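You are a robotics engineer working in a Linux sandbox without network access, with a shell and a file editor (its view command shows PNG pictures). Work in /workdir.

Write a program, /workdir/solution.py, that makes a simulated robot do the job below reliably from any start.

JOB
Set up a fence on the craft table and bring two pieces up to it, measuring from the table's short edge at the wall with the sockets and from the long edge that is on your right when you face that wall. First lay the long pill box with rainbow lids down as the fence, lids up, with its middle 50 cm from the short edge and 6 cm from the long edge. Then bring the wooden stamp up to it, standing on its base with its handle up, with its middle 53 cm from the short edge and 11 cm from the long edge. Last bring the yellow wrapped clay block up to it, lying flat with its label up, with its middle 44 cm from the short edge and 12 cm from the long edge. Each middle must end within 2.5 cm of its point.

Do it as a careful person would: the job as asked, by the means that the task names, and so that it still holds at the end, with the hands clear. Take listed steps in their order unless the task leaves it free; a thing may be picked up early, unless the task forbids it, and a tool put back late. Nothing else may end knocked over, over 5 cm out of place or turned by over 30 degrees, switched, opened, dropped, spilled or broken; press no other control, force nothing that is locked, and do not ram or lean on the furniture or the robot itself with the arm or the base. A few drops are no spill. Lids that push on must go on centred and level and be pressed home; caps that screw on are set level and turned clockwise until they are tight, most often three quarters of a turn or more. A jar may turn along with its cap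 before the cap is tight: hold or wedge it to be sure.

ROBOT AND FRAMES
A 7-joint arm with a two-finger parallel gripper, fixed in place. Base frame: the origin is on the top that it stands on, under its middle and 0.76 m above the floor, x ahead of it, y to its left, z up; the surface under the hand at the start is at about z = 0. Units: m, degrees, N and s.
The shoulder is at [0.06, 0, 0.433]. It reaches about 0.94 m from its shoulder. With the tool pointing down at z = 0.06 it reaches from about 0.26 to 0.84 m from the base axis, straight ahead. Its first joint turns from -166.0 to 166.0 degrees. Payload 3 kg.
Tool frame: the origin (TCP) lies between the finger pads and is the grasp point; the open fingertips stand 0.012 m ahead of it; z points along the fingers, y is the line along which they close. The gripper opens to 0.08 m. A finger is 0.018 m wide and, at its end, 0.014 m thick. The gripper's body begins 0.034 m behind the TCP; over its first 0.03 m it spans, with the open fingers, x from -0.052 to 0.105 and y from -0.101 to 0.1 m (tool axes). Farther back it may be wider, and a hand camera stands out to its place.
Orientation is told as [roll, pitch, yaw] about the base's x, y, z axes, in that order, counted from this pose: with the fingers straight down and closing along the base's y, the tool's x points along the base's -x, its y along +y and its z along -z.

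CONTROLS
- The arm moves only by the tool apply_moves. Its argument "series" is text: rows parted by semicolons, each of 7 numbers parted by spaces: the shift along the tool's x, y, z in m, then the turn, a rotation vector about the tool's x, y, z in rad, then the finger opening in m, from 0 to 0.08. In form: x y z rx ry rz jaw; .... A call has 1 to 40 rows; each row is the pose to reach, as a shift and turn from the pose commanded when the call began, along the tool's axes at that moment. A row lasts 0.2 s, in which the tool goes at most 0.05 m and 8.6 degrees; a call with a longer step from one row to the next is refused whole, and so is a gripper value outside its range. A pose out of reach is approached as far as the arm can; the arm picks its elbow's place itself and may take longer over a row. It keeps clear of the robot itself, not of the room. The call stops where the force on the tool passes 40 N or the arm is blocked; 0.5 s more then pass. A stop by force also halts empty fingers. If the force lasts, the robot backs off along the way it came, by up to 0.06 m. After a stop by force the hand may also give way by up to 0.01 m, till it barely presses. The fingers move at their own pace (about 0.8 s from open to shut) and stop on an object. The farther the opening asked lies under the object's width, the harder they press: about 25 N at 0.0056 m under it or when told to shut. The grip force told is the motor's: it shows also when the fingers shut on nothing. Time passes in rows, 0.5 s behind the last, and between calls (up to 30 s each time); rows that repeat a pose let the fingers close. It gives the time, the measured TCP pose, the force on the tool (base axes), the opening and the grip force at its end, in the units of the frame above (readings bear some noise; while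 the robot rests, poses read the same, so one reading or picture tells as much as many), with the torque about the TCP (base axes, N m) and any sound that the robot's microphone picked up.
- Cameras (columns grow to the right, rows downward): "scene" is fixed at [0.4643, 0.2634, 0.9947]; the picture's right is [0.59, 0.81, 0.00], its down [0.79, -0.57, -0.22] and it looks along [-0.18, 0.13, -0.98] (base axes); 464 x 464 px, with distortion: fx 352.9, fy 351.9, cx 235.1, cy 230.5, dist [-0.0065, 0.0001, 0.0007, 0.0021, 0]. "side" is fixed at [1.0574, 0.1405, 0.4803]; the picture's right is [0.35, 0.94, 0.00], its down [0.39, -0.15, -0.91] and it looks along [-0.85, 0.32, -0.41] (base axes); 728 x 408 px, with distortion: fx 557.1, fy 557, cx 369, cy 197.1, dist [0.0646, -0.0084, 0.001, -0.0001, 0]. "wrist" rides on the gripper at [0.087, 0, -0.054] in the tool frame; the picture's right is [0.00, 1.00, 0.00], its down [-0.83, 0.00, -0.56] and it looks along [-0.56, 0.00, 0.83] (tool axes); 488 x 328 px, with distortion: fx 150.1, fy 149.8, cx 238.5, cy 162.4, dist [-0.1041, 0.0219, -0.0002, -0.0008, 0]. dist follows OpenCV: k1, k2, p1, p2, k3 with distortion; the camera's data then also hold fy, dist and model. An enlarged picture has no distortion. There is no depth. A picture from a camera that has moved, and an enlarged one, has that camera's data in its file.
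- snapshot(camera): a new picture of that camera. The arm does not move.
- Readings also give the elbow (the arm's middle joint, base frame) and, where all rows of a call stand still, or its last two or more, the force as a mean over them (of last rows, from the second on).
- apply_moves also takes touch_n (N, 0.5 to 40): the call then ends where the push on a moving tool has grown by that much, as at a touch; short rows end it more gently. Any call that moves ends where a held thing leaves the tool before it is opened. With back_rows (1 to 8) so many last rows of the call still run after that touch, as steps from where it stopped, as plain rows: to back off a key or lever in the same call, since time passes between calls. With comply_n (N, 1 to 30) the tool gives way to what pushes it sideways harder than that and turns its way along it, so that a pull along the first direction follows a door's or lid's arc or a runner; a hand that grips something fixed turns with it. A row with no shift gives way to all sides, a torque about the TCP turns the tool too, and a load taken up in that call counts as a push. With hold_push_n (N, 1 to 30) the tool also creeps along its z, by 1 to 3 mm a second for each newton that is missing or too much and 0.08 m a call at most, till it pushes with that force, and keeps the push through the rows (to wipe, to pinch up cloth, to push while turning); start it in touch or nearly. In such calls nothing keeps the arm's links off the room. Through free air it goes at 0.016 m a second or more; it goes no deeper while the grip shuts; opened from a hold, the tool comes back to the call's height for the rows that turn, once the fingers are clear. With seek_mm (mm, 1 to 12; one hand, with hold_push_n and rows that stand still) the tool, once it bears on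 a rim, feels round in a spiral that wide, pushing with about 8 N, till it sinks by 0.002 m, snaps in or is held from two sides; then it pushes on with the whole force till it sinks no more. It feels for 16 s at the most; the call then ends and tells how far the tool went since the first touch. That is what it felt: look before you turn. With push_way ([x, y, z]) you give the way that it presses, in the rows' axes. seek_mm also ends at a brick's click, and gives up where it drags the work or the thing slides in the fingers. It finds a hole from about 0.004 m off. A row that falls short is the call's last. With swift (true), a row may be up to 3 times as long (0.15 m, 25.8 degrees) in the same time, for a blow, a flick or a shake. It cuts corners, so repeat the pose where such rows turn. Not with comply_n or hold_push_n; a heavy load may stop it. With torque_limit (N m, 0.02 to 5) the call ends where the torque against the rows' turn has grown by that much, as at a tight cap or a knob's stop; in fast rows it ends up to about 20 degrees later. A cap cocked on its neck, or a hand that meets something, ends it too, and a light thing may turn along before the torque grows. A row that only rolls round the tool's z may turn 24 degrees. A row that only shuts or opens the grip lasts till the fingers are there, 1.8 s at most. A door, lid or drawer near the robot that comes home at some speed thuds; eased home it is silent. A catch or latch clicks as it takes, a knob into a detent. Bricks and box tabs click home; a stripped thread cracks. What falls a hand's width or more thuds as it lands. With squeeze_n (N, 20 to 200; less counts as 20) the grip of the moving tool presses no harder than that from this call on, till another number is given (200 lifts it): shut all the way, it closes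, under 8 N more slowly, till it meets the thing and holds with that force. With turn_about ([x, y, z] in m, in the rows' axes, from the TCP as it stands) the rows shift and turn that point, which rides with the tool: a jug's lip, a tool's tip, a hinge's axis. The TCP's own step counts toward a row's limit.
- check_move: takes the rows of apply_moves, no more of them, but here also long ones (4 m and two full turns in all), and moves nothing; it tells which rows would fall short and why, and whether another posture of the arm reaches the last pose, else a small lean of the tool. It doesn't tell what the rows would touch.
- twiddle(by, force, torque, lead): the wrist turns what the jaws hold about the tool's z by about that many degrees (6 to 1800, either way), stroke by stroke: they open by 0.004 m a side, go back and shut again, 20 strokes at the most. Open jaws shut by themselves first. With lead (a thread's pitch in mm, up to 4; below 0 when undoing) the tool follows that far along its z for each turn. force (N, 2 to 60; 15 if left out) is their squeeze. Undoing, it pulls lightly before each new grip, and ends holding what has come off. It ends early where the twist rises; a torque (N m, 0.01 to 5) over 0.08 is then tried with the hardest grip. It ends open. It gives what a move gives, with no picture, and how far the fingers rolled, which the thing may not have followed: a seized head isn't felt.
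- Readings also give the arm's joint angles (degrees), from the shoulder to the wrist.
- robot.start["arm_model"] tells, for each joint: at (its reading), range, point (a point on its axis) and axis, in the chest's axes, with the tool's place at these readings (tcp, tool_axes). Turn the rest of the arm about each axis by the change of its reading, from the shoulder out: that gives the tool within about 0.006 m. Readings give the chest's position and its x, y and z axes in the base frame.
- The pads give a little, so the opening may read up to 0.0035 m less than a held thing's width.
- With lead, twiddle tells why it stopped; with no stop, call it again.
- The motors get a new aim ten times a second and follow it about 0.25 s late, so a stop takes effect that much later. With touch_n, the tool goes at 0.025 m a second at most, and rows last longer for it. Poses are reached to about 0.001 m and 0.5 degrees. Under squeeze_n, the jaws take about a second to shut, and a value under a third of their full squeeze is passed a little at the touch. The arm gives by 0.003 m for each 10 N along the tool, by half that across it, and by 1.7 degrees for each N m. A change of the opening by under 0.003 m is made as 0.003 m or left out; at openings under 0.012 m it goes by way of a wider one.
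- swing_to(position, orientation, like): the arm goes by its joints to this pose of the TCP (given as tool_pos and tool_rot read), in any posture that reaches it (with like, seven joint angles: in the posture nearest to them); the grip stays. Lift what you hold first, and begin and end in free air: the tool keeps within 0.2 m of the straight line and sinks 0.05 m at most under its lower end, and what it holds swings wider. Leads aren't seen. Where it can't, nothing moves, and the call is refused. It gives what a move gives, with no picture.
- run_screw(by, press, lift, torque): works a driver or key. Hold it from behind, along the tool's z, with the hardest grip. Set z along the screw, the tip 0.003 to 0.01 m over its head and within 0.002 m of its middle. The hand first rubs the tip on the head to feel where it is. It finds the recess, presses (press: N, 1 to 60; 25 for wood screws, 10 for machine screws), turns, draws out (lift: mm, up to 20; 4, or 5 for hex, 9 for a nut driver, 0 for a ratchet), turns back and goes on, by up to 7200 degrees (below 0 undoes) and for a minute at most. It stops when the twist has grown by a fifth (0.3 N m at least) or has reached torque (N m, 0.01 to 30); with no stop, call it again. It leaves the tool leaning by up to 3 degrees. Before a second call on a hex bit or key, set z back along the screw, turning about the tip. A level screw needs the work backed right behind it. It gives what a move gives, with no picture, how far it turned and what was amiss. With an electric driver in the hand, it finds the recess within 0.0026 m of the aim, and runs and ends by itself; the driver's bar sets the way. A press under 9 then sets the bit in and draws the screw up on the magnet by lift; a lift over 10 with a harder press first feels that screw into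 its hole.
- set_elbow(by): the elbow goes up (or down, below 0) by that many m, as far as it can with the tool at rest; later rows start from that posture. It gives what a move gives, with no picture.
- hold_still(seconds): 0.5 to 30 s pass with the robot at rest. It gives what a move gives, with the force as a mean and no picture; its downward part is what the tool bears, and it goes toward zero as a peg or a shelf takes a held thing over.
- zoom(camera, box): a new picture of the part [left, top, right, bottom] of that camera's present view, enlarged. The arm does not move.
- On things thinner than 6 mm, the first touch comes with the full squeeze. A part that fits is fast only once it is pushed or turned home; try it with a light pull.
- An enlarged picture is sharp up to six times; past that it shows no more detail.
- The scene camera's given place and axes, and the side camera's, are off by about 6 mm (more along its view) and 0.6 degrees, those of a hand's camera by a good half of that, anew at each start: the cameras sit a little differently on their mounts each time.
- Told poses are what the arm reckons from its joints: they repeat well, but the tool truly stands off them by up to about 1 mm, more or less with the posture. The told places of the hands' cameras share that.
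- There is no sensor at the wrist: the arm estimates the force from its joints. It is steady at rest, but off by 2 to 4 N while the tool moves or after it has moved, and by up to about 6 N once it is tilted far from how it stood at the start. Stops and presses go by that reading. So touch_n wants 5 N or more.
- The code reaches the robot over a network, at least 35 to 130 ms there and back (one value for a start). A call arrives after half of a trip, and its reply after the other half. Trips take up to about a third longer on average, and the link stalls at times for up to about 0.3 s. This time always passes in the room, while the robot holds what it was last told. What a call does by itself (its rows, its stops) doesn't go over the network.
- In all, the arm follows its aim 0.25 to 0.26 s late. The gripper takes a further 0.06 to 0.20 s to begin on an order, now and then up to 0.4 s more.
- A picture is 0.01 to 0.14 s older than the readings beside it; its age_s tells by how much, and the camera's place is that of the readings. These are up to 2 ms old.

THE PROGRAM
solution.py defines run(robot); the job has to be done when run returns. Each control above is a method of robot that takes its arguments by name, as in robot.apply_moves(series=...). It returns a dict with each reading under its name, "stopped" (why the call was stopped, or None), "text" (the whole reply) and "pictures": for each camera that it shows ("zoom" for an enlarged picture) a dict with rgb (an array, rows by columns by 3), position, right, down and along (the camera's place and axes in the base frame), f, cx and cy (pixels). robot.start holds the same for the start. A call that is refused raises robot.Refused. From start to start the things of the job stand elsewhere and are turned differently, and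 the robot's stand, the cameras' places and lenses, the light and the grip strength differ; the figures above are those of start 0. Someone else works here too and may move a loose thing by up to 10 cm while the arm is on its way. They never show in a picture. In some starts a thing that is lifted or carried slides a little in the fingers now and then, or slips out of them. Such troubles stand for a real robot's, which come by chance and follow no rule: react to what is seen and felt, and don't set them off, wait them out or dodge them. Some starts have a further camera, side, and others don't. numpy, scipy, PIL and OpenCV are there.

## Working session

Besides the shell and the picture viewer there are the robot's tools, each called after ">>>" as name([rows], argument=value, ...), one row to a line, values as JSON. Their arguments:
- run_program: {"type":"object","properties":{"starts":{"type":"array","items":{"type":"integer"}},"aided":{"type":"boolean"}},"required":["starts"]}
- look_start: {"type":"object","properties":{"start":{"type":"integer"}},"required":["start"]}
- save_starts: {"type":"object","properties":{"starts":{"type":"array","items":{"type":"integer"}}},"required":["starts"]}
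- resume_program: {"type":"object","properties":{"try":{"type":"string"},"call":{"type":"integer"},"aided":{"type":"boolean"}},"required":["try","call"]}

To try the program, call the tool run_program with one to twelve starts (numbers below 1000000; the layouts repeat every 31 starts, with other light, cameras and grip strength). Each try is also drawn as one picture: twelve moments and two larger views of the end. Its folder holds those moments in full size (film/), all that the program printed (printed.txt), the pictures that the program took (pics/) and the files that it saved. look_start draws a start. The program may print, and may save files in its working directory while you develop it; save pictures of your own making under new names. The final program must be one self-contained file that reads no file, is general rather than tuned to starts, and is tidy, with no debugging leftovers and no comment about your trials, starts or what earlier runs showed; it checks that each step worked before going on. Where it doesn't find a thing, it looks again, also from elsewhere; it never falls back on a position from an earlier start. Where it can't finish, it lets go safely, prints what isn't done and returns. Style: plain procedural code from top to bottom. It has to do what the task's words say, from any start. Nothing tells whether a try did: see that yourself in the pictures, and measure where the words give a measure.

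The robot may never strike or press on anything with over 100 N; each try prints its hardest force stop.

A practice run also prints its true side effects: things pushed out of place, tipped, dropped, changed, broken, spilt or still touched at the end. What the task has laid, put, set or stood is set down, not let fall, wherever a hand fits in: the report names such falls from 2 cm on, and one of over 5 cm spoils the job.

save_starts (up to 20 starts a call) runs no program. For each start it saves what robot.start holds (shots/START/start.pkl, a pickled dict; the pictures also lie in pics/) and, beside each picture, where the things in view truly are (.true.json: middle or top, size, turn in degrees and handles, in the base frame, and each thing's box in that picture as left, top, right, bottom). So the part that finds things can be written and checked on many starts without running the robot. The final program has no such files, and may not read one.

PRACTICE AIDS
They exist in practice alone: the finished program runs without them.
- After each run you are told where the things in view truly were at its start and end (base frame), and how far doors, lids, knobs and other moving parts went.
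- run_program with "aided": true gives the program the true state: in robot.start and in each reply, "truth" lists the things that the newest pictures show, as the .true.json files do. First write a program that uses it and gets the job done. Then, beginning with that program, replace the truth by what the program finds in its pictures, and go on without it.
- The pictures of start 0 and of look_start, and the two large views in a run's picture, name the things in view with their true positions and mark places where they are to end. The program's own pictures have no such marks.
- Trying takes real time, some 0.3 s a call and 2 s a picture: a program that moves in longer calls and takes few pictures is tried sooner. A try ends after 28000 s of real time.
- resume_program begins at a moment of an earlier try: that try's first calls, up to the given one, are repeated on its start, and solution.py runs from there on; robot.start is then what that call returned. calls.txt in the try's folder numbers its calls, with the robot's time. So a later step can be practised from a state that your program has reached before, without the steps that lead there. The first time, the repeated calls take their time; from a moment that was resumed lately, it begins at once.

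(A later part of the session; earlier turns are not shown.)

```bash
cd /workdir && sed -n 1,420p solution.py
```

```text
"""Lay the pill box down as a fence, then bring the stamp and the clay up to it.

The scene camera shows roughly how the table lies.  The hand camera then surveys
it, which gives the table's corner, the camera's own mounting error, a map of the
clutter and the three things.  Each thing in turn is looked at closely, gripped,
carried low, set down by touch and measured again.  One that lies where the
fingers do not fit round it is first slid into the open.

A pose is [x, y, z, yaw, pitch], of the TCP or of a thing's middle.  The fingers
always close along a level line, and a positive pitch points them towards the
hand camera's side.  Units are metres and radians.
"""
import itertools

import cv2
import numpy as np
from scipy import ndimage, optimize
from scipy.spatial.transform import Rotation

# The job, in its order: distances from the table's short edge and from its long edge.
BOX, STAMP, CLAY = "pill box", "stamp", "yellow clay block"
GOALS = {BOX: (0.50, 0.06), STAMP: (0.53, 0.11), CLAY: (0.44, 0.12)}
TOLERANCE = 0.025
BYSTANDER = "purple clay block"

# The table.
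TABLE_WIDTH = 0.74
TEAL = (0.29, 0.45, 0.45)       # its top in white light: as green as it is blue

# The robot.
SHOULDER = np.array([0.06, 0.0, 0.433])
WRIST_BACK, WRIST_ASIDE = 0.207, 0.088      # from the TCP to the wrist's centre
FOLDED, STRETCHED = 0.2126, 0.7194          # from the shoulder to the wrist's centre
YAW_RANGE = np.radians([-112.0, 202.0])     # tool yaw less the arm's bearing
ROBOT_SOLIDS = [((-0.012, 0.041, 0.085), (0.178, 0.176, 0.018), 0.001),     # the stand's plate
                ((0.0, 0.0, 0.0), (0.14, 0.14, 0.1), 0.09),                 # its foot
                ((0.04, 0.0, 0.3), (0.1, 0.085, 0.22), 0.06)]               # the arm's column
FULL_OPENING = 0.08


class Trouble(Exception):
    """The job cannot be carried on."""


# ---------------------------------------------------------------- geometry

def heading(angle):
    """Level unit vectors at the given angles."""
    return np.stack([np.cos(angle), np.sin(angle)], axis=-1)


def wrapped(angle, period=2 * np.pi):
    return (angle + period / 2) % period - period / 2


def turned(yaw, pitch=0.0):
    """Rotation matrices: a pitch about y, then a yaw about z."""
    yaw, pitch = np.broadcast_arrays(yaw, pitch)
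    cy, sy, cp, sp = np.cos(yaw), np.sin(yaw), np.cos(pitch), np.sin(pitch)
    entries = [cy * cp, -sy, cy * sp, sy * cp, cy, sy * sp, -sp, 0 * cy, cp]
    return np.stack(entries, axis=-1).reshape(yaw.shape + (3, 3))


def tool_axes(poses):
    return turned(poses[..., 3], poses[..., 4]) * [-1.0, 1.0, -1.0]


def corners(xs, ys, zs):
    return np.array(list(itertools.product(xs, ys, zs)), float)


def on_table(table, points):
    """Distances of points from the table's short edge and from its long edge."""
    offset = np.asarray(points)[..., :2] - table[:2]
    return -offset @ heading(table[2]), offset @ heading(table[2] + np.pi / 2)


def table_point(table, from_short, from_long):
    return (table[:2] - np.multiply.outer(from_short, heading(table[2]))
            + np.multiply.outer(from_long, heading(table[2] + np.pi / 2)))


def hand_parts(opening):
    """The hand as convex parts in tool axes: finger pieces first, then the rest."""
    parts = []
    for side in (-1.0, 1.0):
        inner = side * opening / 2
        tip = corners((-0.009, 0.009), (inner, inner + side * 0.0145), (0.012, -0.006))
        root = corners((-0.0105, 0.0105), (inner + side * 0.008, inner + side * 0.026),
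                       (-0.027, -0.034))
        parts += [tip, np.vstack([tip[tip[:, 2] < 0], root])]
    parts.append(np.vstack([corners((-0.019, 0.019), (-0.101, 0.101), (-0.034,)),
                            corners((-0.029, 0.029), (-0.101, 0.101), (-0.11,))]))
    return parts


# ---------------------------------------------------------------- moving

def bearing_of(points):
    return np.arctan2(points[..., 1], points[..., 0] - SHOULDER[0])


def unwound(yaw, points):
    """The same yaw, counted so that the last joint can turn to it."""
    middle = bearing_of(points) + YAW_RANGE.mean()
    return middle + wrapped(yaw - middle)


def present_pose(job):
    position = np.array(job["reading"]["tool_pos"], float)
    _, pitch, yaw = np.radians(job["reading"]["tool_rot"])
    return np.r_[position, unwound(yaw, position), pitch]


def measured_axes(job):
    turn = Rotation.from_euler("xyz", job["reading"]["tool_rot"], degrees=True)
    return turn.as_matrix() * [-1.0, 1.0, -1.0]


def wrist_offset(poses):
    """From the shoulder to the wrist's centre, with the elbow up."""
    along = tool_axes(poses)[..., 2]
    bearing = bearing_of(poses)
    aside = np.stack([np.cos(bearing), np.sin(bearing), 0 * bearing], axis=-1)
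    aside -= along * np.sum(aside * along, axis=-1, keepdims=True)
    aside /= np.linalg.norm(aside, axis=-1, keepdims=True)
    return poses[..., :3] - WRIST_BACK * along - WRIST_ASIDE * aside - SHOULDER


def reach_to_spare(poses):
    """How far the arm is from being stretched or folded up; negative if out of reach."""
    distance = np.linalg.norm(wrist_offset(poses), axis=-1)
    twist = poses[..., 3] - bearing_of(poses)
    spare = np.minimum(STRETCHED - distance, distance - FOLDED - 0.01)
    return np.where((twist > YAW_RANGE[0]) & (twist < YAW_RANGE[1]), spare, -1.0)


def within_reach(poses, spare=0.02):
    """The poses, shifted outwards or inwards as far as the arm needs."""
    poses = np.array(poses, float)
    outward = heading(bearing_of(poses))
    offset = wrist_offset(poses)
    radius = np.sum(offset[..., :2] * outward, axis=-1)
    across = np.sum(offset ** 2, axis=-1) - radius ** 2
    least = np.sqrt(np.maximum((FOLDED + 0.01 + spare) ** 2 - across, 0.13 ** 2))
    most = np.sqrt(np.maximum((STRETCHED - spare) ** 2 - across, 0.0))
    poses[..., :2] += outward * (np.clip(radius, least, most) - radius)[..., None]
    return poses


def subdivided(waypoints, step, turn=np.radians(7.5)):
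    """Poses in short steps through the waypoints, without the first one."""
    poses = []
    for start, end in zip(waypoints[:-1], waypoints[1:]):
        change = np.asarray(end) - start
        count = max(np.linalg.norm(change[:3]) / step, np.linalg.norm(change[3:]) / turn, 1.0)
        poses.extend(np.linspace(start, end, int(np.ceil(count)) + 1)[1:])
    return np.array(poses)


def as_series(job, poses, opening):
    axes = measured_axes(job)
    shifts = (poses[:, :3] - job["reading"]["tool_pos"]) @ axes
    turns = Rotation.from_matrix(axes.T @ tool_axes(poses)).as_rotvec()
    for row in range(1, len(turns)):
        if np.linalg.norm(turns[row] - turns[row - 1]) > np.pi:     # past half a turn
            turns[row] *= 1 - 2 * np.pi / np.linalg.norm(turns[row])
    return "; ".join(" ".join("%.5f" % value for value in (*shift, *turn, opening))
                     for shift, turn in zip(shifts, turns))


def move(robot, job, waypoints, step=0.035, **options):
    """Go through the waypoints with the grip as it is; tell whether the tool arrived."""
    poses = subdivided([present_pose(job), *waypoints], step)
    for part in np.array_split(poses, (len(poses) + 35) // 36):
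        rows = subdivided([present_pose(job), *part, part[-1]], 0.045, np.radians(8.0))
        job["reading"] = robot.apply_moves(
            series=as_series(job, rows[:40], job["opening"]), **options)
        miss = present_pose(job) - part[-1]
        if (job["reading"]["stopped"] or np.linalg.norm(miss[:3]) > 0.008
                or np.linalg.norm(miss[3:]) > 0.06):
            return False
    return True


def set_opening(robot, job, opening):
    job["opening"] = opening
    job["reading"] = robot.apply_moves(series="0 0 0 0 0 0 %.4f" % opening)
    return job["reading"]["width"]


def arm_can_follow(robot, job, waypoints, opening):
    """Ask the robot whether its joints and its own body allow this way."""
    for step, turn in ((0.04, 0.3), (0.06, 0.45), (0.1, 0.7), (0.2, 1.0), (1.0, 1.5)):
        poses = subdivided([present_pose(job), *waypoints], step, turn)
        if len(poses) <= 40:
            break
    try:
        answer = robot.check_move(series=as_series(job, poses[:40], opening))
    except robot.Refused:
        return False
    return "would fall short: row" not in answer["text"]


# ---------------------------------------------------------------- pictures

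def project(view, points):
    """Pixel columns and rows of points; far outside the picture if behind the camera."""
    local = (points - view["position"]) @ view["axes"]
    depth = np.maximum(local[..., 2:], 1e-4)
    return local[..., :2] / depth * view["f"] + view["centre"]


def on_plane(view, pixels, height=0.0):
    """Where the rays through the pixels meet the level plane at that height."""
    local = (pixels - view["centre"]) / view["f"]
    rays = np.concatenate([local, np.ones(local.shape[:-1] + (1,))], axis=-1) @ view["axes"].T
    length = (height - view["position"][2]) / np.minimum(rays[..., 2:], -1e-3)
    return view["position"] + rays * length


def with_mounting(view, mounting):
    """The view with the camera's mounting error (shift, turn, in its own axes) put right."""
    told = view["told_axes"]
    return dict(view, position=view["told_position"] + told @ mounting[:3],
                axes=told @ Rotation.from_rotvec(mounting[3:]).as_matrix())


def fill_hull(image, pixels, value):
    hull = cv2.convexHull(np.clip(pixels * 16, -3e5, 3e5).round().astype(np.int32))
    cv2.fillConvexPoly(image, hull, value, shift=4)


def plain_view(robot, camera, box):
    """An enlarged picture, which is free of distortion, with its camera's data."""
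    picture = robot.zoom(camera=camera, box=box)["pictures"]["zoom"]
    axes = np.array([picture["right"], picture["down"], picture["along"]], float).T
    rgb = np.asarray(picture["rgb"], np.uint8)
    view = {"told_position": np.array(picture["position"], float),
            "told_axes": Rotation.from_matrix(axes).as_matrix(),
            "f": picture["f"], "centre": np.array([picture["cx"], picture["cy"]]),
            "rgb": rgb, "open": np.ones(rgb.shape[:2], bool)}
    return with_mounting(view, np.zeros(6))


def with_colours(view):
    """The view with its colour cast taken out, and with the table's teal marked."""
    smooth = cv2.GaussianBlur(view["rgb"].astype(np.float32) / 255, (0, 0), 0.7)
    red, green, blue = cv2.split(smooth)
    # Warm or cold light trades red against blue, but hardly changes their product.
    tealish = (view["open"] & (green > 0.1) & (green > 1.08 * red)
               & (green ** 2 > 1.2 * red * blue) & (abs(blue - 0.95 * green) < 0.27 * green))
    red, green, blue = np.median(smooth[tealish], axis=0) if tealish.sum() > 500 else TEAL
    gains = np.float32([(blue / green) ** 0.8, 1.0, green / blue])
    smooth *= gains
    hue, saturation, value = cv2.split(cv2.cvtColor(smooth, cv2.COLOR_RGB2HSV))
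    table_saturation = 1 - gains[0] * red / green
    teal = (view["open"] & (hue > 152) & (hue < 194) & (saturation > 0.55 * table_saturation)
            & (value > 0.06))
    return dict(view, smooth=smooth, hue=hue, saturation=saturation, value=value, teal=teal,
                table_value=green)


def scene_view(robot):
    rows, columns = np.shape(robot.snapshot(camera="scene")["pictures"]["scene"]["rgb"])[:2]
    return with_colours(plain_view(robot, "scene", [0, 0, columns, rows]))


def take_view(robot, job, box):
    """A view from the hand camera, with the hand itself masked out."""
    view = with_mounting(plain_view(robot, "wrist", box), job["mounting"])
    hand = np.zeros(view["open"].shape, np.uint8)
    tool = measured_axes(job)
    for part in hand_parts(job["reading"]["width"]):
        part = np.vstack([part + shift for shift in corners(*[(-0.0035, 0.0035)] * 3)])
        part[:, 2] = np.maximum(part[:, 2], -0.06)
        fill_hull(hand, project(view, part @ tool.T + job["reading"]["tool_pos"]), 1)
    return with_colours(dict(view, open=hand == 0))


# ---------------------------------------------------------------- the table

def table_outline(view):
    """Pixels on the outline of the table top, where it ends inside the picture."""
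    teal = cv2.morphologyEx(view["teal"].astype(np.uint8), cv2.MORPH_OPEN, np.ones((3, 3)))
    outlines, _ = cv2.findContours(teal, cv2.RETR_EXTERNAL, cv2.CHAIN_APPROX_NONE)
    outlines = [outline[:, 0] for outline in outlines if cv2.contourArea(outline) > 600]
    pixels = np.vstack(outlines) if outlines else np.zeros((0, 2), int)
    inner = ndimage.binary_erosion(view["open"], iterations=3)
    return pixels.astype(float), inner[pixels[:, 1], pixels[:, 0]]


def rough_table(views):
    """The table as [corner x, corner y, direction to the wall], or None if it isn't seen.

    The robot stands on the table and faces its longer part, which ends at the wall.
    """
    points, real = [], []
    for view in views:
        pixels, is_edge = table_outline(view)
        ground = on_plane(view, pixels)[:, :2]
        camera = view["position"]
        near = np.linalg.norm(ground - camera[:2], axis=1) < 3.5 * camera[2]
        points.append(ground[near])
        real.append(is_edge[near])
    points, real = np.vstack(points), np.concatenate(real)
    if real.sum() < 100:
        return None
    angles = np.radians(np.arange(360.0))
    distances = points @ heading(angles).T
    outermost = np.percentile(distances, 99.0, axis=0)
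    lengths, offsets = np.zeros(360), np.zeros(360)
    for index, limit in enumerate(outermost):
        close = real & (abs(distances[:, index] - limit) < 0.012 + 0.015 * abs(limit))
        if close.sum() > 20:
            across = points[close] @ heading(angles[index] + np.pi / 2)
            lengths[index] = len(np.unique(np.round(across / 0.02))) * 0.02
            offsets[index] = np.median(distances[close, index])
    right, left = (np.arange(360) - 90) % 360, (np.arange(360) + 90) % 360
    possible = ((offsets > 0.8) & (lengths > 0.12) & (lengths[right] > 0.25)
                & (outermost[right] + outermost[left] < TABLE_WIDTH + 0.08))
    if not possible.any():
        return None
    scores = ndimage.uniform_filter1d(possible * (lengths + lengths[right]), 3, mode="wrap")
    wall = int((scores * possible).argmax())
    table = np.r_[offsets[wall] * heading(angles[wall])
                  + offsets[right[wall]] * heading(angles[right[wall]]), wrapped(angles[wall])]
    points = points[real & (np.minimum(*on_table(table, points)) < 0.04)]
    return optimize.least_squares(lambda guess: np.minimum(*on_table(guess, points)), table,
                                  loss="cauchy", f_scale=0.005).x


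def sample(image, pixels):
    """The image's values at the pixels (rows by columns by 2); zero outside it."""
    return cv2.remap(image.astype(np.float32), pixels.astype(np.float32), None, cv2.INTER_LINEAR)


def edge_ends(table, edge):
    """Both ends of the near part of the short edge (0) or of the long edge (1)."""
    spans = (([0.0, 0.0], [0.015, 0.55]), ([0.015, 1.1], [0.0, 0.0]))
    return np.c_[table_point(table, *np.array(spans[edge])), np.zeros(2)]


def edge_pixels(view, table, edge, width):
    """Pixels, finer than whole ones, where the teal ends within width pixels of that edge."""
    points = np.linspace(*edge_ends(table, edge), 220)
    points = points[(points - view["position"]) @ view["axes"][:, 2] > 0.05]
    if len(points) < 10 or min(on_table(table, view["position"])) < 0.02:
        return np.zeros((0, 2))
    pixels = project(view, points)
    along = (pixels[-1] - pixels[0]) / np.linalg.norm(pixels[-1] - pixels[0])
    outward = np.array([-along[1], along[0]])
    beyond = project(view, points[0] + np.r_[0.01 * heading(table[2] - edge * np.pi / 2), 0.0])
    outward *= np.sign((beyond - pixels[0]) @ outward)
    steps = np.arange(-width - 4.0, width + 4.1, 0.5)
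    lines = pixels[:, None] + steps[:, None] * outward
    colour = sample(view["smooth"][..., 1] - view["smooth"][..., 0], lines)
    teal, seen = sample(view["teal"], lines), sample(view["open"], lines)
    drop = colour[:, :-2] - colour[:, 2:]
    found = []
    for row in range(len(lines)):
        peak = 7 + int(drop[row, 7:-7].argmax())
        near = np.arange(peak - 4, peak + 5)
        if (seen[row, peak - 7:peak + 9].min() > 0.99 and teal[row, peak - 7:peak - 3].min() > 0.99
                and teal[row, peak + 6:peak + 9].max() < 0.01 and drop[row, peak] > 0.01):
            weights = np.maximum(drop[row, near] - 0.3 * drop[row, peak], 0.0)
            found.append(pixels[row] + outward * np.average(steps[near + 1], weights=weights))
    return np.array(found).reshape(-1, 2)


def edge_misses(view, table, edge, pixels):
    """Distances in pixels from where that edge should show."""
    ends = (edge_ends(table, edge) - view["position"]) @ view["axes"]
    line = np.cross(ends[0], ends[1])
    return ((pixels - view["centre"]) @ line[:2] + view["f"] * line[2]) / np.hypot(*line[:2])


def fine_table(views, table):
    """Fit the table's edges and the camera's mounting to all views; None if they don't agree."""
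    values = np.r_[table, np.zeros(6)]
    mounting_spread = np.repeat([0.0025, 0.0045], 3)
    for width in (20, 6, 3):
        marks = [(view, edge, edge_pixels(with_mounting(view, values[3:]), values[:3], edge, width))
                 for view in views for edge in (0, 1)]
        marks = [mark for mark in marks if len(mark[2]) >= 12]
        if {edge for _, edge, _ in marks} != {0, 1}:
            return None

        def misses(guess):
            return [edge_misses(with_mounting(view, guess[3:]), guess[:3], edge, pixels)
                    for view, edge, pixels in marks]

        def residuals(guess):
            soft = [np.sign(miss) * np.sqrt(np.log1p((miss / (width / 6)) ** 2) * 6 / len(miss))
                    for miss in misses(guess)]
            return np.concatenate(soft + [guess[3:] / mounting_spread])

        values = optimize.least_squares(residuals, values, x_scale=0.005).x
    if np.median(abs(np.concatenate(misses(values)))) > 1.0:
        return None
    return values[:3], values[3:]


# ---------------------------------------------------------------- the things

def rings(*profile):
    """Points on level circles about the z axis, each given as (radius, z)."""
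    circle = heading(np.linspace(0, 2 * np.pi, 12, endpoint=False))
    return np.vstack([np.c_[radius * circle, np.full(12, z)] for radius, z in profile])


# Each thing about its own middle.  "looks" are coloured convex patches, painted in
# order; "solids" are boxes (middle, half sizes) with edges rounded by a radius.
SHAPES = {
    BOX: {
        "middle": 0.011, "width": 0.042, "turn_period": 2 * np.pi,
        "looks": [("lid %d" % lid, corners((lid * 0.026 - 0.0908, lid * 0.026 - 0.0652),
                                           (-0.0212, 0.0198), (0.014,))) for lid in range(7)],
        "solids": [((0, -0.002, 0.002), (0.092, 0.023, 0.013), 0.001)]},
    STAMP: {
```

```bash
cd /workdir && sed -n 420,900p solution.py
```

```text
    STAMP: {
        "middle": 0.039, "width": 0.030, "turn_period": np.pi,
        "looks": [("block", corners((-0.0155, 0.0155), (-0.0305, 0.0305), (-0.035, -0.02))),
                  ("wood", rings((0.0085, -0.02), (0.0072, -0.006))),
                  ("wood", rings((0.0072, -0.006), (0.014, 0.014), (0.0155, 0.023),
                                 (0.0138, 0.031), (0.008, 0.037), (0.001, 0.039)))],
        "solids": [((0, 0, -0.029), (0.016, 0.031, 0.01), 0.001),
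                   ((0, 0, -0.005), (0.009, 0.009, 0.02), 0.008),
                   ((0, 0, 0.02), (0.0155, 0.0155, 0.019), 0.015)]},
    **{name: {
        "middle": 0.0075, "width": 0.052, "turn_period": np.pi / 2,
        "looks": [(colour, corners((-0.0255, 0.0255), (-0.0255, 0.0255), (-0.006, 0.0065))),
                  ("label", corners((-0.022, 0.022), (-0.0115, 0.0115), (0.0078,)))],
        "solids": [((0, 0, 0), (0.026, 0.026, 0.0075), 0.002)]}
       for name, colour in ((CLAY, "yellow"), (BYSTANDER, "purple"))},
}
LID_HUES = ((2, 14), (32, 11), (52, 11), (125, 28), (202, 12), (242, 18), (295, 28))
LYING_HEIGHT = 0.016


def placed(points, pose):
    return points @ turned(pose[3], pose[4]).T + pose[:3]


def solid_corners(solid, margin=0.0):
    return np.array(solid[0]) + corners(*[(-half - margin, half + margin) for half in solid[1]])


def over_table(view, table, margin):
    """Which pixels look at the table top rather than past it."""
    rows, columns = np.indices(view["open"].shape)
    ground = on_plane(view, np.stack([columns, rows], axis=-1))
    from_short, from_long = on_table(table, ground)
    return (from_short > margin) & (from_long > margin) & (from_short < 1.6) & (from_long < 0.7)


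def colour_evidence(view, table):
    """For each colour of the things: +1 where a pixel has it, -1 where it has another."""
    hue, saturation = view["hue"], view["saturation"]
    lit = ~view["teal"] & (view["value"] > 0.25 * view["table_value"])
    pale = lit & (saturation < 0.3)
    beyond = ~over_table(view, table, 0.003)

    def match(centre, spread, least):
        degree = np.clip((spread - abs(wrapped(hue - centre, 360.0))) / 4 + 0.5, 0, 1)
        return degree * lit * np.clip((saturation - least) / 0.12 + 0.5, 0, 1)

    evidence = {"wood": np.maximum(2 * match(34.5, 13, 0.4) - 1, np.where(pale, -0.3, -1.0)),
                "yellow": np.maximum(2 * match(51.5, 12, 0.48) - 1, np.where(pale, -0.5, -1.0)),
                "purple": np.maximum(2 * match(299, 28, 0.35) - 1, np.where(pale, -0.5, -1.0)),
                "label": np.where(pale, 1.0, -1.0)}
    evidence["block"] = np.maximum(evidence["wood"], np.where(pale, 0.4, -1.0))    # has a label
    for lid, (centre, spread) in enumerate(LID_HUES):
        evidence["lid %d" % lid] = np.maximum(2 * match(centre, spread, 0.2) - 1,
                                              np.where(pale, -0.1, -1.0))
    like_floor = beyond & (match(33, 18, 0.25) > 0)
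    for colour in evidence:
        hidden = ~view["open"] | (like_floor & (colour in ("wood", "block", "yellow")))
        evidence[colour] = np.where(hidden, 0.0, evidence[colour]).astype(np.float32)
    return evidence


def agreement(view, name, pose):
    """The evidence under a thing at that pose: its sum, the part in sight, the whole area."""
    looks = [(colour, project(view, placed(points, pose)))
             for colour, points in SHAPES[name]["looks"]]
    looks = [(colour, patch) for colour, patch in looks if abs(patch - view["centre"]).max() < 900]
    if not looks:
        return 0.0, 0.0, 1.0
    outline = np.vstack([patch for _, patch in looks])
    low = np.floor(outline.min(axis=0)).astype(int)
    high = np.ceil(outline.max(axis=0)).astype(int) + 1
    painted = np.zeros((high - low)[::-1], np.uint8)
    for number, (_, patch) in enumerate(looks, 1):
        fill_hull(painted, patch - low, number)
    area = max(np.count_nonzero(painted), 1)
    left, top = np.maximum(low, 0)
    right, bottom = np.minimum(high, view["open"].shape[::-1])
    if right <= left or bottom <= top:
        return 0.0, 0.0, area
    painted = painted[top - low[1]:bottom - low[1], left - low[0]:right - low[0]]
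    values = np.concatenate([view["evidence"][colour][top:bottom, left:right][painted == number]
                             for number, (colour, _) in enumerate(looks, 1)])
    return float(values.sum()), np.count_nonzero(values), area


def refine(view, name, pose, freedoms):
    """Shift a pose along the rows of freedoms till the thing covers its colours best."""
    best = agreement(view, name, pose)[0]
    count = len(freedoms)
    ways = np.array([way for way in itertools.product((-1, 0, 1), repeat=count)
                     if 0 < np.count_nonzero(way) <= 2]) @ freedoms
    for scale in (1.0, 0.5, 0.25, 0.12):
        for _ in range(8):
            scores = [agreement(view, name, pose + scale * way)[0] for way in ways]
            if max(scores) <= best:
                break
            best, pose = max(scores), pose + scale * ways[int(np.argmax(scores))]
    total, in_sight, area = agreement(view, name, pose)
    return {"pose": pose, "fit": total / max(in_sight, 1), "in_sight": in_sight / area,
            "pixels": total}


def table_freedoms(name):
    return np.array([[0.004, 0, 0, 0, 0], [0, 0.004, 0, 0, 0],
                     [0, 0, 0, 0.05 if name == BOX else 0.14, 0]])


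def blob_middles(view, colour, height, least, most):
    """Places on a level plane of the patches of a colour with an area between those given."""
    mask = (view["evidence"][colour] > 0.3).astype(np.uint8)
    mask = cv2.morphologyEx(mask, cv2.MORPH_CLOSE, np.ones((3, 3)))
    _, _, stats, middles = cv2.connectedComponentsWithStats(mask)
    places = on_plane(view, middles[1:], height)
    depths = (places - view["position"]) @ view["axes"][:, 2]
    areas = stats[1:, cv2.CC_STAT_AREA] * (depths / view["f"]) ** 2
    order = [index for index in np.argsort(-areas) if least < areas[index] < most]
    return places[order[:6], :2]


def first_guesses(view, name):
    """Poses worth trying for a thing, one list for each way in which it may rest."""
    middle = SHAPES[name]["middle"]
    yaws = np.linspace(0, 2 * np.pi, 24, endpoint=False)
    if name == BOX:
        return [[np.r_[place - (lid - 3) * 0.026 * heading(yaw), middle, yaw, 0.0]
                 for lid in (0, 3, 5, 6)
                 for place in blob_middles(view, "lid %d" % lid, 0.025, 1e-4, 4e-3)[:3]
                 for yaw in yaws]]
    if name != STAMP:
        return [[np.r_[place + shift * heading(yaw + np.pi / 2), middle, yaw, 0.0]
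                 for place in blob_middles(view, SHAPES[name]["looks"][0][0], 0.012, 1.5e-4, 9e-3)
                 for yaw in yaws[:12] for shift in (-0.018, 0.0, 0.018)]]
    standing = [np.r_[place, middle, yaw, 0.0] for height in (0.02, 0.035, 0.05)
                for place in blob_middles(view, "wood", height, 3e-4, 2e-2)
                for yaw in yaws[:12:2]]
    lying = [np.r_[place + 0.005 * heading(yaw), LYING_HEIGHT, yaw, np.pi / 2]
             for place in blob_middles(view, "wood", LYING_HEIGHT, 3e-4, 2e-2) for yaw in yaws]
    return [standing, lying]


def convincing(sighting):
    return sighting["fit"] > 0.5 and sighting["in_sight"] > 0.5 and sighting["pixels"] > 60


def sightings_of(view, name, table):
    """The best sighting of a thing in a view for each way in which it may rest."""
    sightings = []
    for guesses in first_guesses(view, name):
        guesses.sort(key=lambda guess: -agreement(view, name, guess)[0])
        tried = [refine(view, name, guess, table_freedoms(name)) for guess in guesses[:3]]
        tried = [sighting for sighting in tried if convincing(sighting)
                 and min(on_table(table, sighting["pose"])) > -0.01
                 and on_table(table, sighting["pose"])[1] < 0.6]
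        if tried:
            sightings.append(max(tried, key=lambda sighting: sighting["pixels"]))
    return sightings


def support(views, name, pose):
    """How well several views bear out a pose; tells a standing stamp from a lying one."""
    shares = [agreement(view, name, pose) for view in views]
    return sum(max(total / area, 0.0) for total, _, area in shares)


def silhouette(view, pose, solids, margin=0.0):
    mask = np.zeros(view["open"].shape, np.uint8)
    for solid in solids:
        points = placed(solid_corners(solid, margin), pose)
        depths = (points - view["position"]) @ view["axes"][:, 2]
        if depths.max() > 0.02:
            points += np.maximum(0.02 - depths, 0.0)[:, None] * view["axes"][:, 2]
            fill_hull(mask, project(view, points), 1)
    return mask > 0


def read_view(view, table, earlier):
    """Note in the view which of the things show where; none is found inside another."""
    view["evidence"] = colour_evidence(view, table)
    view["sightings"] = {}
    for name, covered in ((BOX, ("wood", "block", "yellow", "purple")), (CLAY, ("wood", "block")),
                          (STAMP, ()), (BYSTANDER, ())):
        sightings = sightings_of(view, name, table)
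        if sightings:
            best = max(sightings, key=lambda one: support([view, *earlier], name, one["pose"]))
            view["sightings"][name] = best
            taken = silhouette(view, best["pose"], SHAPES[name]["solids"])
            for colour in covered:
                view["evidence"][colour][taken] = 0.0


# ---------------------------------------------------------------- the clutter

VOXEL = 0.004
MAP_START = np.array([0.04, 0.0, 0.004])    # from the short edge, from the long edge, height
MAP_SHAPE = (290, 150, 38)
FLAT_HEIGHT = 0.009
WALL_SOLIDS = [((0.0, 0.37, 0.3), (0.06, 0.8, 0.5), 0.001),     # the wall with its plugs
               ((0.0, 0.37, 0.6), (0.172, 0.8, 0.334), 0.001)]  # its shelf, with a margin


def map_layer(table, height):
    """The base-frame points of one level layer of the map."""
    from_short, from_long = np.indices(MAP_SHAPE[:2]) * VOXEL + MAP_START[:2, None, None]
    return np.dstack([table_point(table, from_short, from_long), np.full(MAP_SHAPE[:2], height)])


def bare_table(view):
    """Pixels of the table top itself, its stains and specks included."""
    stain = ((view["hue"] > 56) & (view["hue"] < 165) & (view["saturation"] > 0.16)
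             & (view["saturation"] < 0.5) & view["open"])
    teal = view["teal"] & ((view["hue"] < 189) | (view["saturation"] < 0.55))
    bare = cv2.morphologyEx((teal | stain).astype(np.uint8), cv2.MORPH_CLOSE, np.ones((4, 4)),
                            borderValue=1)
    return cv2.erode(bare, np.ones((3, 3))) > 0


def flat_cells(view, earlier, table):
    """The map's cells in which the view sees a flat thing just as an earlier one did."""
    pixels = project(view, cv2.resize(map_layer(table, FLAT_HEIGHT - 0.002), None, fx=2, fy=2))
    grey = np.log(sample(view["smooth"].mean(axis=-1), pixels) + 0.02)
    view["texture"] = cv2.GaussianBlur(grey, (0, 0), 1) - cv2.GaussianBlur(grey, (0, 0), 4)
    view["covered"] = sample(view["open"] & ~view["teal"], pixels) > 0.9
    flat = np.zeros(grey.shape, np.uint8)
    for other in earlier:
        if np.linalg.norm(view["position"] - other["position"]) > 0.1:
            both, ones, others = (cv2.blur(first["texture"] * second["texture"], (15, 15)) for
                                  first, second in ((view, other), (view, view), (other, other)))
            flat |= (view["covered"] & other["covered"]
                     & (both > 0.6 * np.sqrt(abs(ones * others) + 1e-12)))
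    return cv2.morphologyEx(flat, cv2.MORPH_OPEN, np.ones((21, 21)))[::2, ::2]


def add_to_map(job, view):
    """Mark voxels as free where the view sees the table through them, else count a hit."""
    table = job["table"]
    known = silhouette(view, np.zeros(5), ROBOT_SOLIDS, 0.008)
    poses = {**job["things"], **{name: one["pose"] for name, one in view["sightings"].items()}}
    for name, pose in poses.items():
        known |= silhouette(view, pose, SHAPES[name]["solids"], 0.005)
    rows, columns = np.indices(known.shape)
    cells = on_plane(view, np.stack([columns, rows], axis=-1), FLAT_HEIGHT - 0.002)
    cells = (np.dstack(on_table(table, cells)) - MAP_START[:2]) / VOXEL
    on_flat = sample(flat_cells(view, job["mapped"], table), cells[..., ::-1]) > 0.99
    usable = view["open"] & ~known & over_table(view, table, 0.008)
    dark = view["value"] < 0.2 * view["table_value"]
    kinds = np.select([usable & bare_table(view), usable & on_flat, usable & ~dark], [1, 2, 3], 0)
    ground = map_layer(table, 0.0)
    for level in range(MAP_SHAPE[2]):
        height = MAP_START[2] + VOXEL * level
        pixels = project(view, ground + [0, 0, height]).astype(np.float32)
        kind = cv2.remap(kinds.astype(np.uint8), pixels, None, cv2.INTER_NEAREST)
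        job["free"][..., level] |= (kind == 1) | ((kind == 2) & (height > FLAT_HEIGHT))
        job["hits"][..., level] += kind > 1
    job["mapped"].append({key: view[key] for key in ("position", "texture", "covered")})


def footprints(job):
    """The map's cells on which the known things stand."""
    taken = np.zeros(MAP_SHAPE[:2], np.uint8)
    for name, pose in job["things"].items():
        for solid in SHAPES[name]["solids"]:
            outline = np.transpose(on_table(job["table"], placed(solid_corners(solid), pose)))
            fill_hull(taken, (outline - MAP_START[:2])[:, ::-1] / VOXEL, 1)
    return taken > 0


def clutter_distances(job):
    """Distances to whatever else stands on the table, on the map's grid.

    Shiny sides mirror the table's colour, so a low voxel with many hits is filled underneath.
    """
    filled = (job["hits"] >= 2) & ~job["free"]
    certain = (filled & (job["hits"] >= 4))[..., 10::-1]
    filled[..., 10::-1] |= np.logical_or.accumulate(certain, axis=2)
    filled = np.logical_and.accumulate(filled, axis=2)
    filled[footprints(job)] = False
    if not filled.any():
        return np.ones(MAP_SHAPE, np.float32)
    return (ndimage.distance_transform_edt(~filled) * VOXEL - VOXEL / 2).astype(np.float32)


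def solid_distance(points, solids):
    """Distances from points to the nearest of some rounded boxes; negative inside."""
    nearest = np.inf
    for middle, half, radius in solids:
        beyond = [abs(points[..., axis] - middle[axis]) - half[axis] + radius for axis in range(3)]
        outside = np.sqrt(sum(np.maximum(part, 0.0) ** 2 for part in beyond))
        inside = np.minimum(np.maximum(np.maximum(*beyond[:2]), beyond[2]), 0.0)
        nearest = np.minimum(nearest, outside + inside - radius)
    return nearest


def free_space(job, points, others):
    """Distances from points to the clutter, the wall, the robot's body and the other things."""
    local = np.stack([*on_table(job["table"], points), points[..., 2]], axis=-1)
    cells = np.moveaxis((local - MAP_START) / VOXEL, -1, 0)
    distance = ndimage.map_coordinates(job["clutter"], cells, order=1, mode="nearest")
    distance = distance + np.maximum(cells[2] - MAP_SHAPE[2], 0.0) * VOXEL
    distance = np.minimum(distance, solid_distance(local, WALL_SOLIDS))
    distance = np.minimum(distance, solid_distance(points, ROBOT_SOLIDS))
    for name, pose in others.items():
        about = (points - pose[:3]) @ turned(pose[3], pose[4])
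        distance = np.minimum(distance, solid_distance(about, SHAPES[name]["solids"]))
    return distance


def box_points(middle, half, spacing):
    """Points on the faces of a box."""
    lines = [np.linspace(-size, size, int(np.ceil(2 * size / spacing)) + 1) for size in half]
    points = corners(*lines)
    return points[(abs(points) > np.array(half) - 1e-9).any(axis=1)] + middle


def hand_body_points():
    """Points on the hand without its fingers: body, block, camera with its stalk, and wrist."""
    across = np.linspace(-0.101, 0.101, 15)
    body = [corners((-0.019, 0.0, 0.019), across, (-0.034,))]
    for back in (0.05, 0.068, 0.088, 0.11):
        half = 0.019 + (back - 0.034) * 0.13
        body += [corners((-half, half), across, (-back,)),
                 corners((0.0,), (-0.101, 0.101), (-back,))]
    block = box_points((-0.04, 0.0, -0.064), (0.012, 0.017, 0.019), 0.02)
    camera = box_points((0, 0, 0), (0.0135,) * 3, 0.02) @ turned(0.0, -0.59).T + (0.094, 0, -0.066)
    stalk = np.linspace((0.04, 0.0, -0.084), (0.08, 0.0, -0.068), 4)
    wrist = rings((0.05, -0.125), (0.055, -0.17), (0.06, -0.23), (0.06, -0.29))
    return np.vstack(body + [block, camera, stalk, wrist])


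def finger_points(opening):
    outline = [(0.0, 0.012), (0.007, 0.012), (0.0145, 0.012), (0.0145, 0.003), (0.0145, -0.006),
               (0.018, -0.013), (0.022, -0.02), (0.026, -0.027), (0.0, -0.006)]
    return np.array([(x, side * (opening / 2 + out), z) for side in (-1, 1)
                     for out, z in outline for x in (-0.009, 0.0, 0.009)])


HAND_BODY = hand_body_points()
BODY_MARGIN = 0.003


def clearance(job, poses, opening, others, load=None):
    """For each tool pose, the least gap around the hand and its load (points in tool axes)."""
    fingers = finger_points(opening)
    points = np.vstack([HAND_BODY, fingers] + ([] if load is None else [load]))
    world = points @ tool_axes(poses).transpose(0, 2, 1) + poses[:, None, :3]
    gaps = free_space(job, world, others)
    body = slice(len(HAND_BODY))
    gaps[:, body] = np.minimum(gaps[:, body], world[:, body, 2]) - BODY_MARGIN
    return gaps.min(axis=1)


# ---------------------------------------------------------------- planning

TIP_GAP = 0.0025        # between the fingertips and the table in a grip
KNOB = 0.0205           # the stamp is held this far above its middle
LIFTS = (0.025, 0.04, 0.06, 0.1)
HOPELESS = 150.0        # choices are weighed by cost; an easy one costs under 20
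PICK_OPENINGS = {BOX: (0.074, 0.06), STAMP: (0.07, 0.046), CLAY: (0.08, 0.07, 0.062)}
RELEASE_OPENINGS = {BOX: 0.066, STAMP: 0.048, CLAY: 0.059}
# The fence lies a little towards the edge, to leave room for a finger behind it.
AIMS = {BOX: (0.50, 0.056), STAMP: (0.533, 0.11), CLAY: (0.44, 0.12)}


def miss_of(job, name):
    """How far a thing's middle is from its point."""
    return float(np.linalg.norm(np.subtract(on_table(job["table"], job["things"][name]),
                                            GOALS[name])))


def is_in_place(job, name, within=0.019):
    pose = job["things"].get(name)
    if pose is None:
        return False
    in_line = name != BOX or abs(wrapped(pose[3] - job["table"][2], np.pi)) < 0.1
    return miss_of(job, name) < within and pose[4] == 0 and in_line


def other_things(job, *names):
    return {name: pose for name, pose in job["things"].items() if name not in names}


def gap_cost(gap):
    gap = np.maximum(gap, -0.02)
    tight = np.where(gap > 0, 40 * np.exp(-gap / 0.0025), 40 - 4e4 * gap)
    return tight + 3 * np.exp(-gap / 0.01)


def reach_cost(poses):
    spare = reach_to_spare(poses)
    wrist_radius = np.sum(wrist_offset(poses)[..., :2] * heading(bearing_of(poses)), axis=-1)
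    cramped = (np.maximum(0.19 - wrist_radius, 0.0) / 0.02) ** 2
    return np.where(spare > 0.0005, 12 * np.exp(-np.maximum(spare, 0) / 0.005) + cramped, np.inf)


def grips(name, pose):
    """Ways to hold a thing as [side, offset, pitch], and what each costs by itself."""
    pitches = np.radians([-25, -15, -8, 0, 8, 15, 20, 25, 30, 37, 45])
    if name == BOX:
        ways = corners((0, np.pi), np.linspace(-0.07, 0.07, 15), pitches[:-2])
        return ways, (ways[:, 1] / 0.025) ** 2 + (ways[:, 2] / 0.17) ** 2
    if name == CLAY:
        ways = corners(np.arange(4) * np.pi / 2, np.linspace(-0.035, 0.035, 15), pitches)
        ways = ways[abs(ways[:, 1]) < 0.0205 + 0.0004 * np.degrees(ways[:, 2] * np.sign(ways[:, 1]))]
        return ways, (ways[:, 1] / 0.007) ** 2 + (ways[:, 2] / 0.26) ** 2
    if pose[4] == 0:
        ways = corners(np.arange(16) * np.pi / 8, (0.0,), pitches)
        return ways, (ways[:, 2] / 0.2) ** 2 + 1.5 * np.cos(ways[:, 0]) ** 2
    leans = np.radians([-15, 0, 15, 30, 45, 55, 62])
    ways = np.vstack([corners((0.0,), (0.0,), leans - np.pi / 2),
                      corners((np.pi,), (0.0,), leans[:4] + np.pi / 2)])
    return ways, np.zeros(len(ways))


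def tip_depth(pitch):
    """How far the fingertips reach below the TCP."""
    return 0.012 * np.cos(pitch) + 0.009 * abs(np.sin(pitch))


def tool_poses(name, ways, poses):
    """The tool's poses when it holds the thing at these poses in these ways."""
    side, offset, pitch = np.moveaxis(ways, -1, 0)
    yaw = poses[..., 3] + side
    pitch = pitch + poses[..., 4] * np.round(np.cos(side))
    if name == STAMP:
        position = poses[..., :3] + turned(poses[..., 3], poses[..., 4])[..., 2] * KNOB
    else:
        position = poses[..., :3] * [1.0, 1.0, 0.0]
    level = position[..., :2] + offset[..., None] * heading(yaw)
    height = np.maximum(position[..., 2], tip_depth(pitch) + TIP_GAP)
    return np.concatenate([level, np.stack([height, unwound(yaw, level), pitch], -1)], axis=-1)


def goal_places(job, name):
    """Poses for a thing at and close to its point, and what each costs."""
    steps = np.array([-0.009, -0.0045, 0.0, 0.0045, 0.009, 0.0135])
    turns = {BOX: (0.0, np.pi),
             STAMP: np.pi / 2 + np.radians([0, 180, 12, -12, 192, 168]),
             CLAY: np.radians(np.arange(0, 360, 15))}[name]
    options = corners(steps, steps, turns)
    options = options[np.hypot(options[:, 0], options[:, 1]) < (0.0065 if name == BOX else 0.0145)]
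    middles = table_point(job["table"], *(options[:, :2] + AIMS[name]).T)
    poses = np.c_[middles, np.full(len(options), SHAPES[name]["middle"]),
                  job["table"][2] + options[:, 2], np.zeros(len(options))]
    askew = wrapped(options[:, 2], np.pi / 2)
    tabs_inward = (name == BOX) & (options[:, 2] > 0)
    costs = (np.hypot(options[:, 0], options[:, 1]) / 0.005) ** 2 + (askew / 0.2) ** 2
    return poses, costs + 4 * tabs_inward


def spare_places(job, name):
    """Poses on open table, in easy reach and off the goals, and what each costs."""
    table, now = job["table"], job["things"][name]
    spots = table_point(table, *corners(np.arange(0.3, 1.0, 0.03), np.arange(0.1, 0.34, 0.03),
                                        (0.0,))[:, :2].T)
    radius = np.linalg.norm(spots - SHOULDER[:2], axis=1)
    distance = np.linalg.norm(spots - now[:2], axis=1)
    others = other_things(job, name)
    goals = {other: goal_places(job, other)[0][0] for other in GOALS if other != name}
    probe = np.c_[spots, np.full(len(spots), 0.01)]
    room = free_space(job, probe, others)
    room_above = free_space(job, probe + [0, 0, 0.05], others)
    off_goals = np.min([np.linalg.norm(spots - goal[:2], axis=1) for goal in goals.values()], 0)
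    off_reach = (radius - 0.52) / 0.12 if now[4] == 0 else (radius - 0.64) / 0.05
    costs = (off_reach ** 2 + 6 * distance + 60 * np.maximum(0.09 - room, 0)
             + 100 * np.maximum(0.06 - room_above, 0) + 50 * (distance < 0.04)
             + (0 if name == BOX else 200 * np.maximum(0.17 - off_goals, 0)))
    poses, pose_costs = [], []
    for index in np.argsort(costs)[:30]:
        for turn in (0, 2) if name == BOX else range(4):
            yaw = table[2] + turn * np.pi / 2
            poses.append([*spots[index], SHAPES[name]["middle"], yaw, 0.0])
            pose_costs.append(costs[index])
        if now[4] != 0:
            poses.append([*spots[index], LYING_HEIGHT, bearing_of(spots[index]) + np.pi, now[4]])
            pose_costs.append(costs[index] + 25)
    return np.array(poses), np.array(pose_costs)


def raised(poses, height):
    return poses + [0, 0, height, 0, 0]
```

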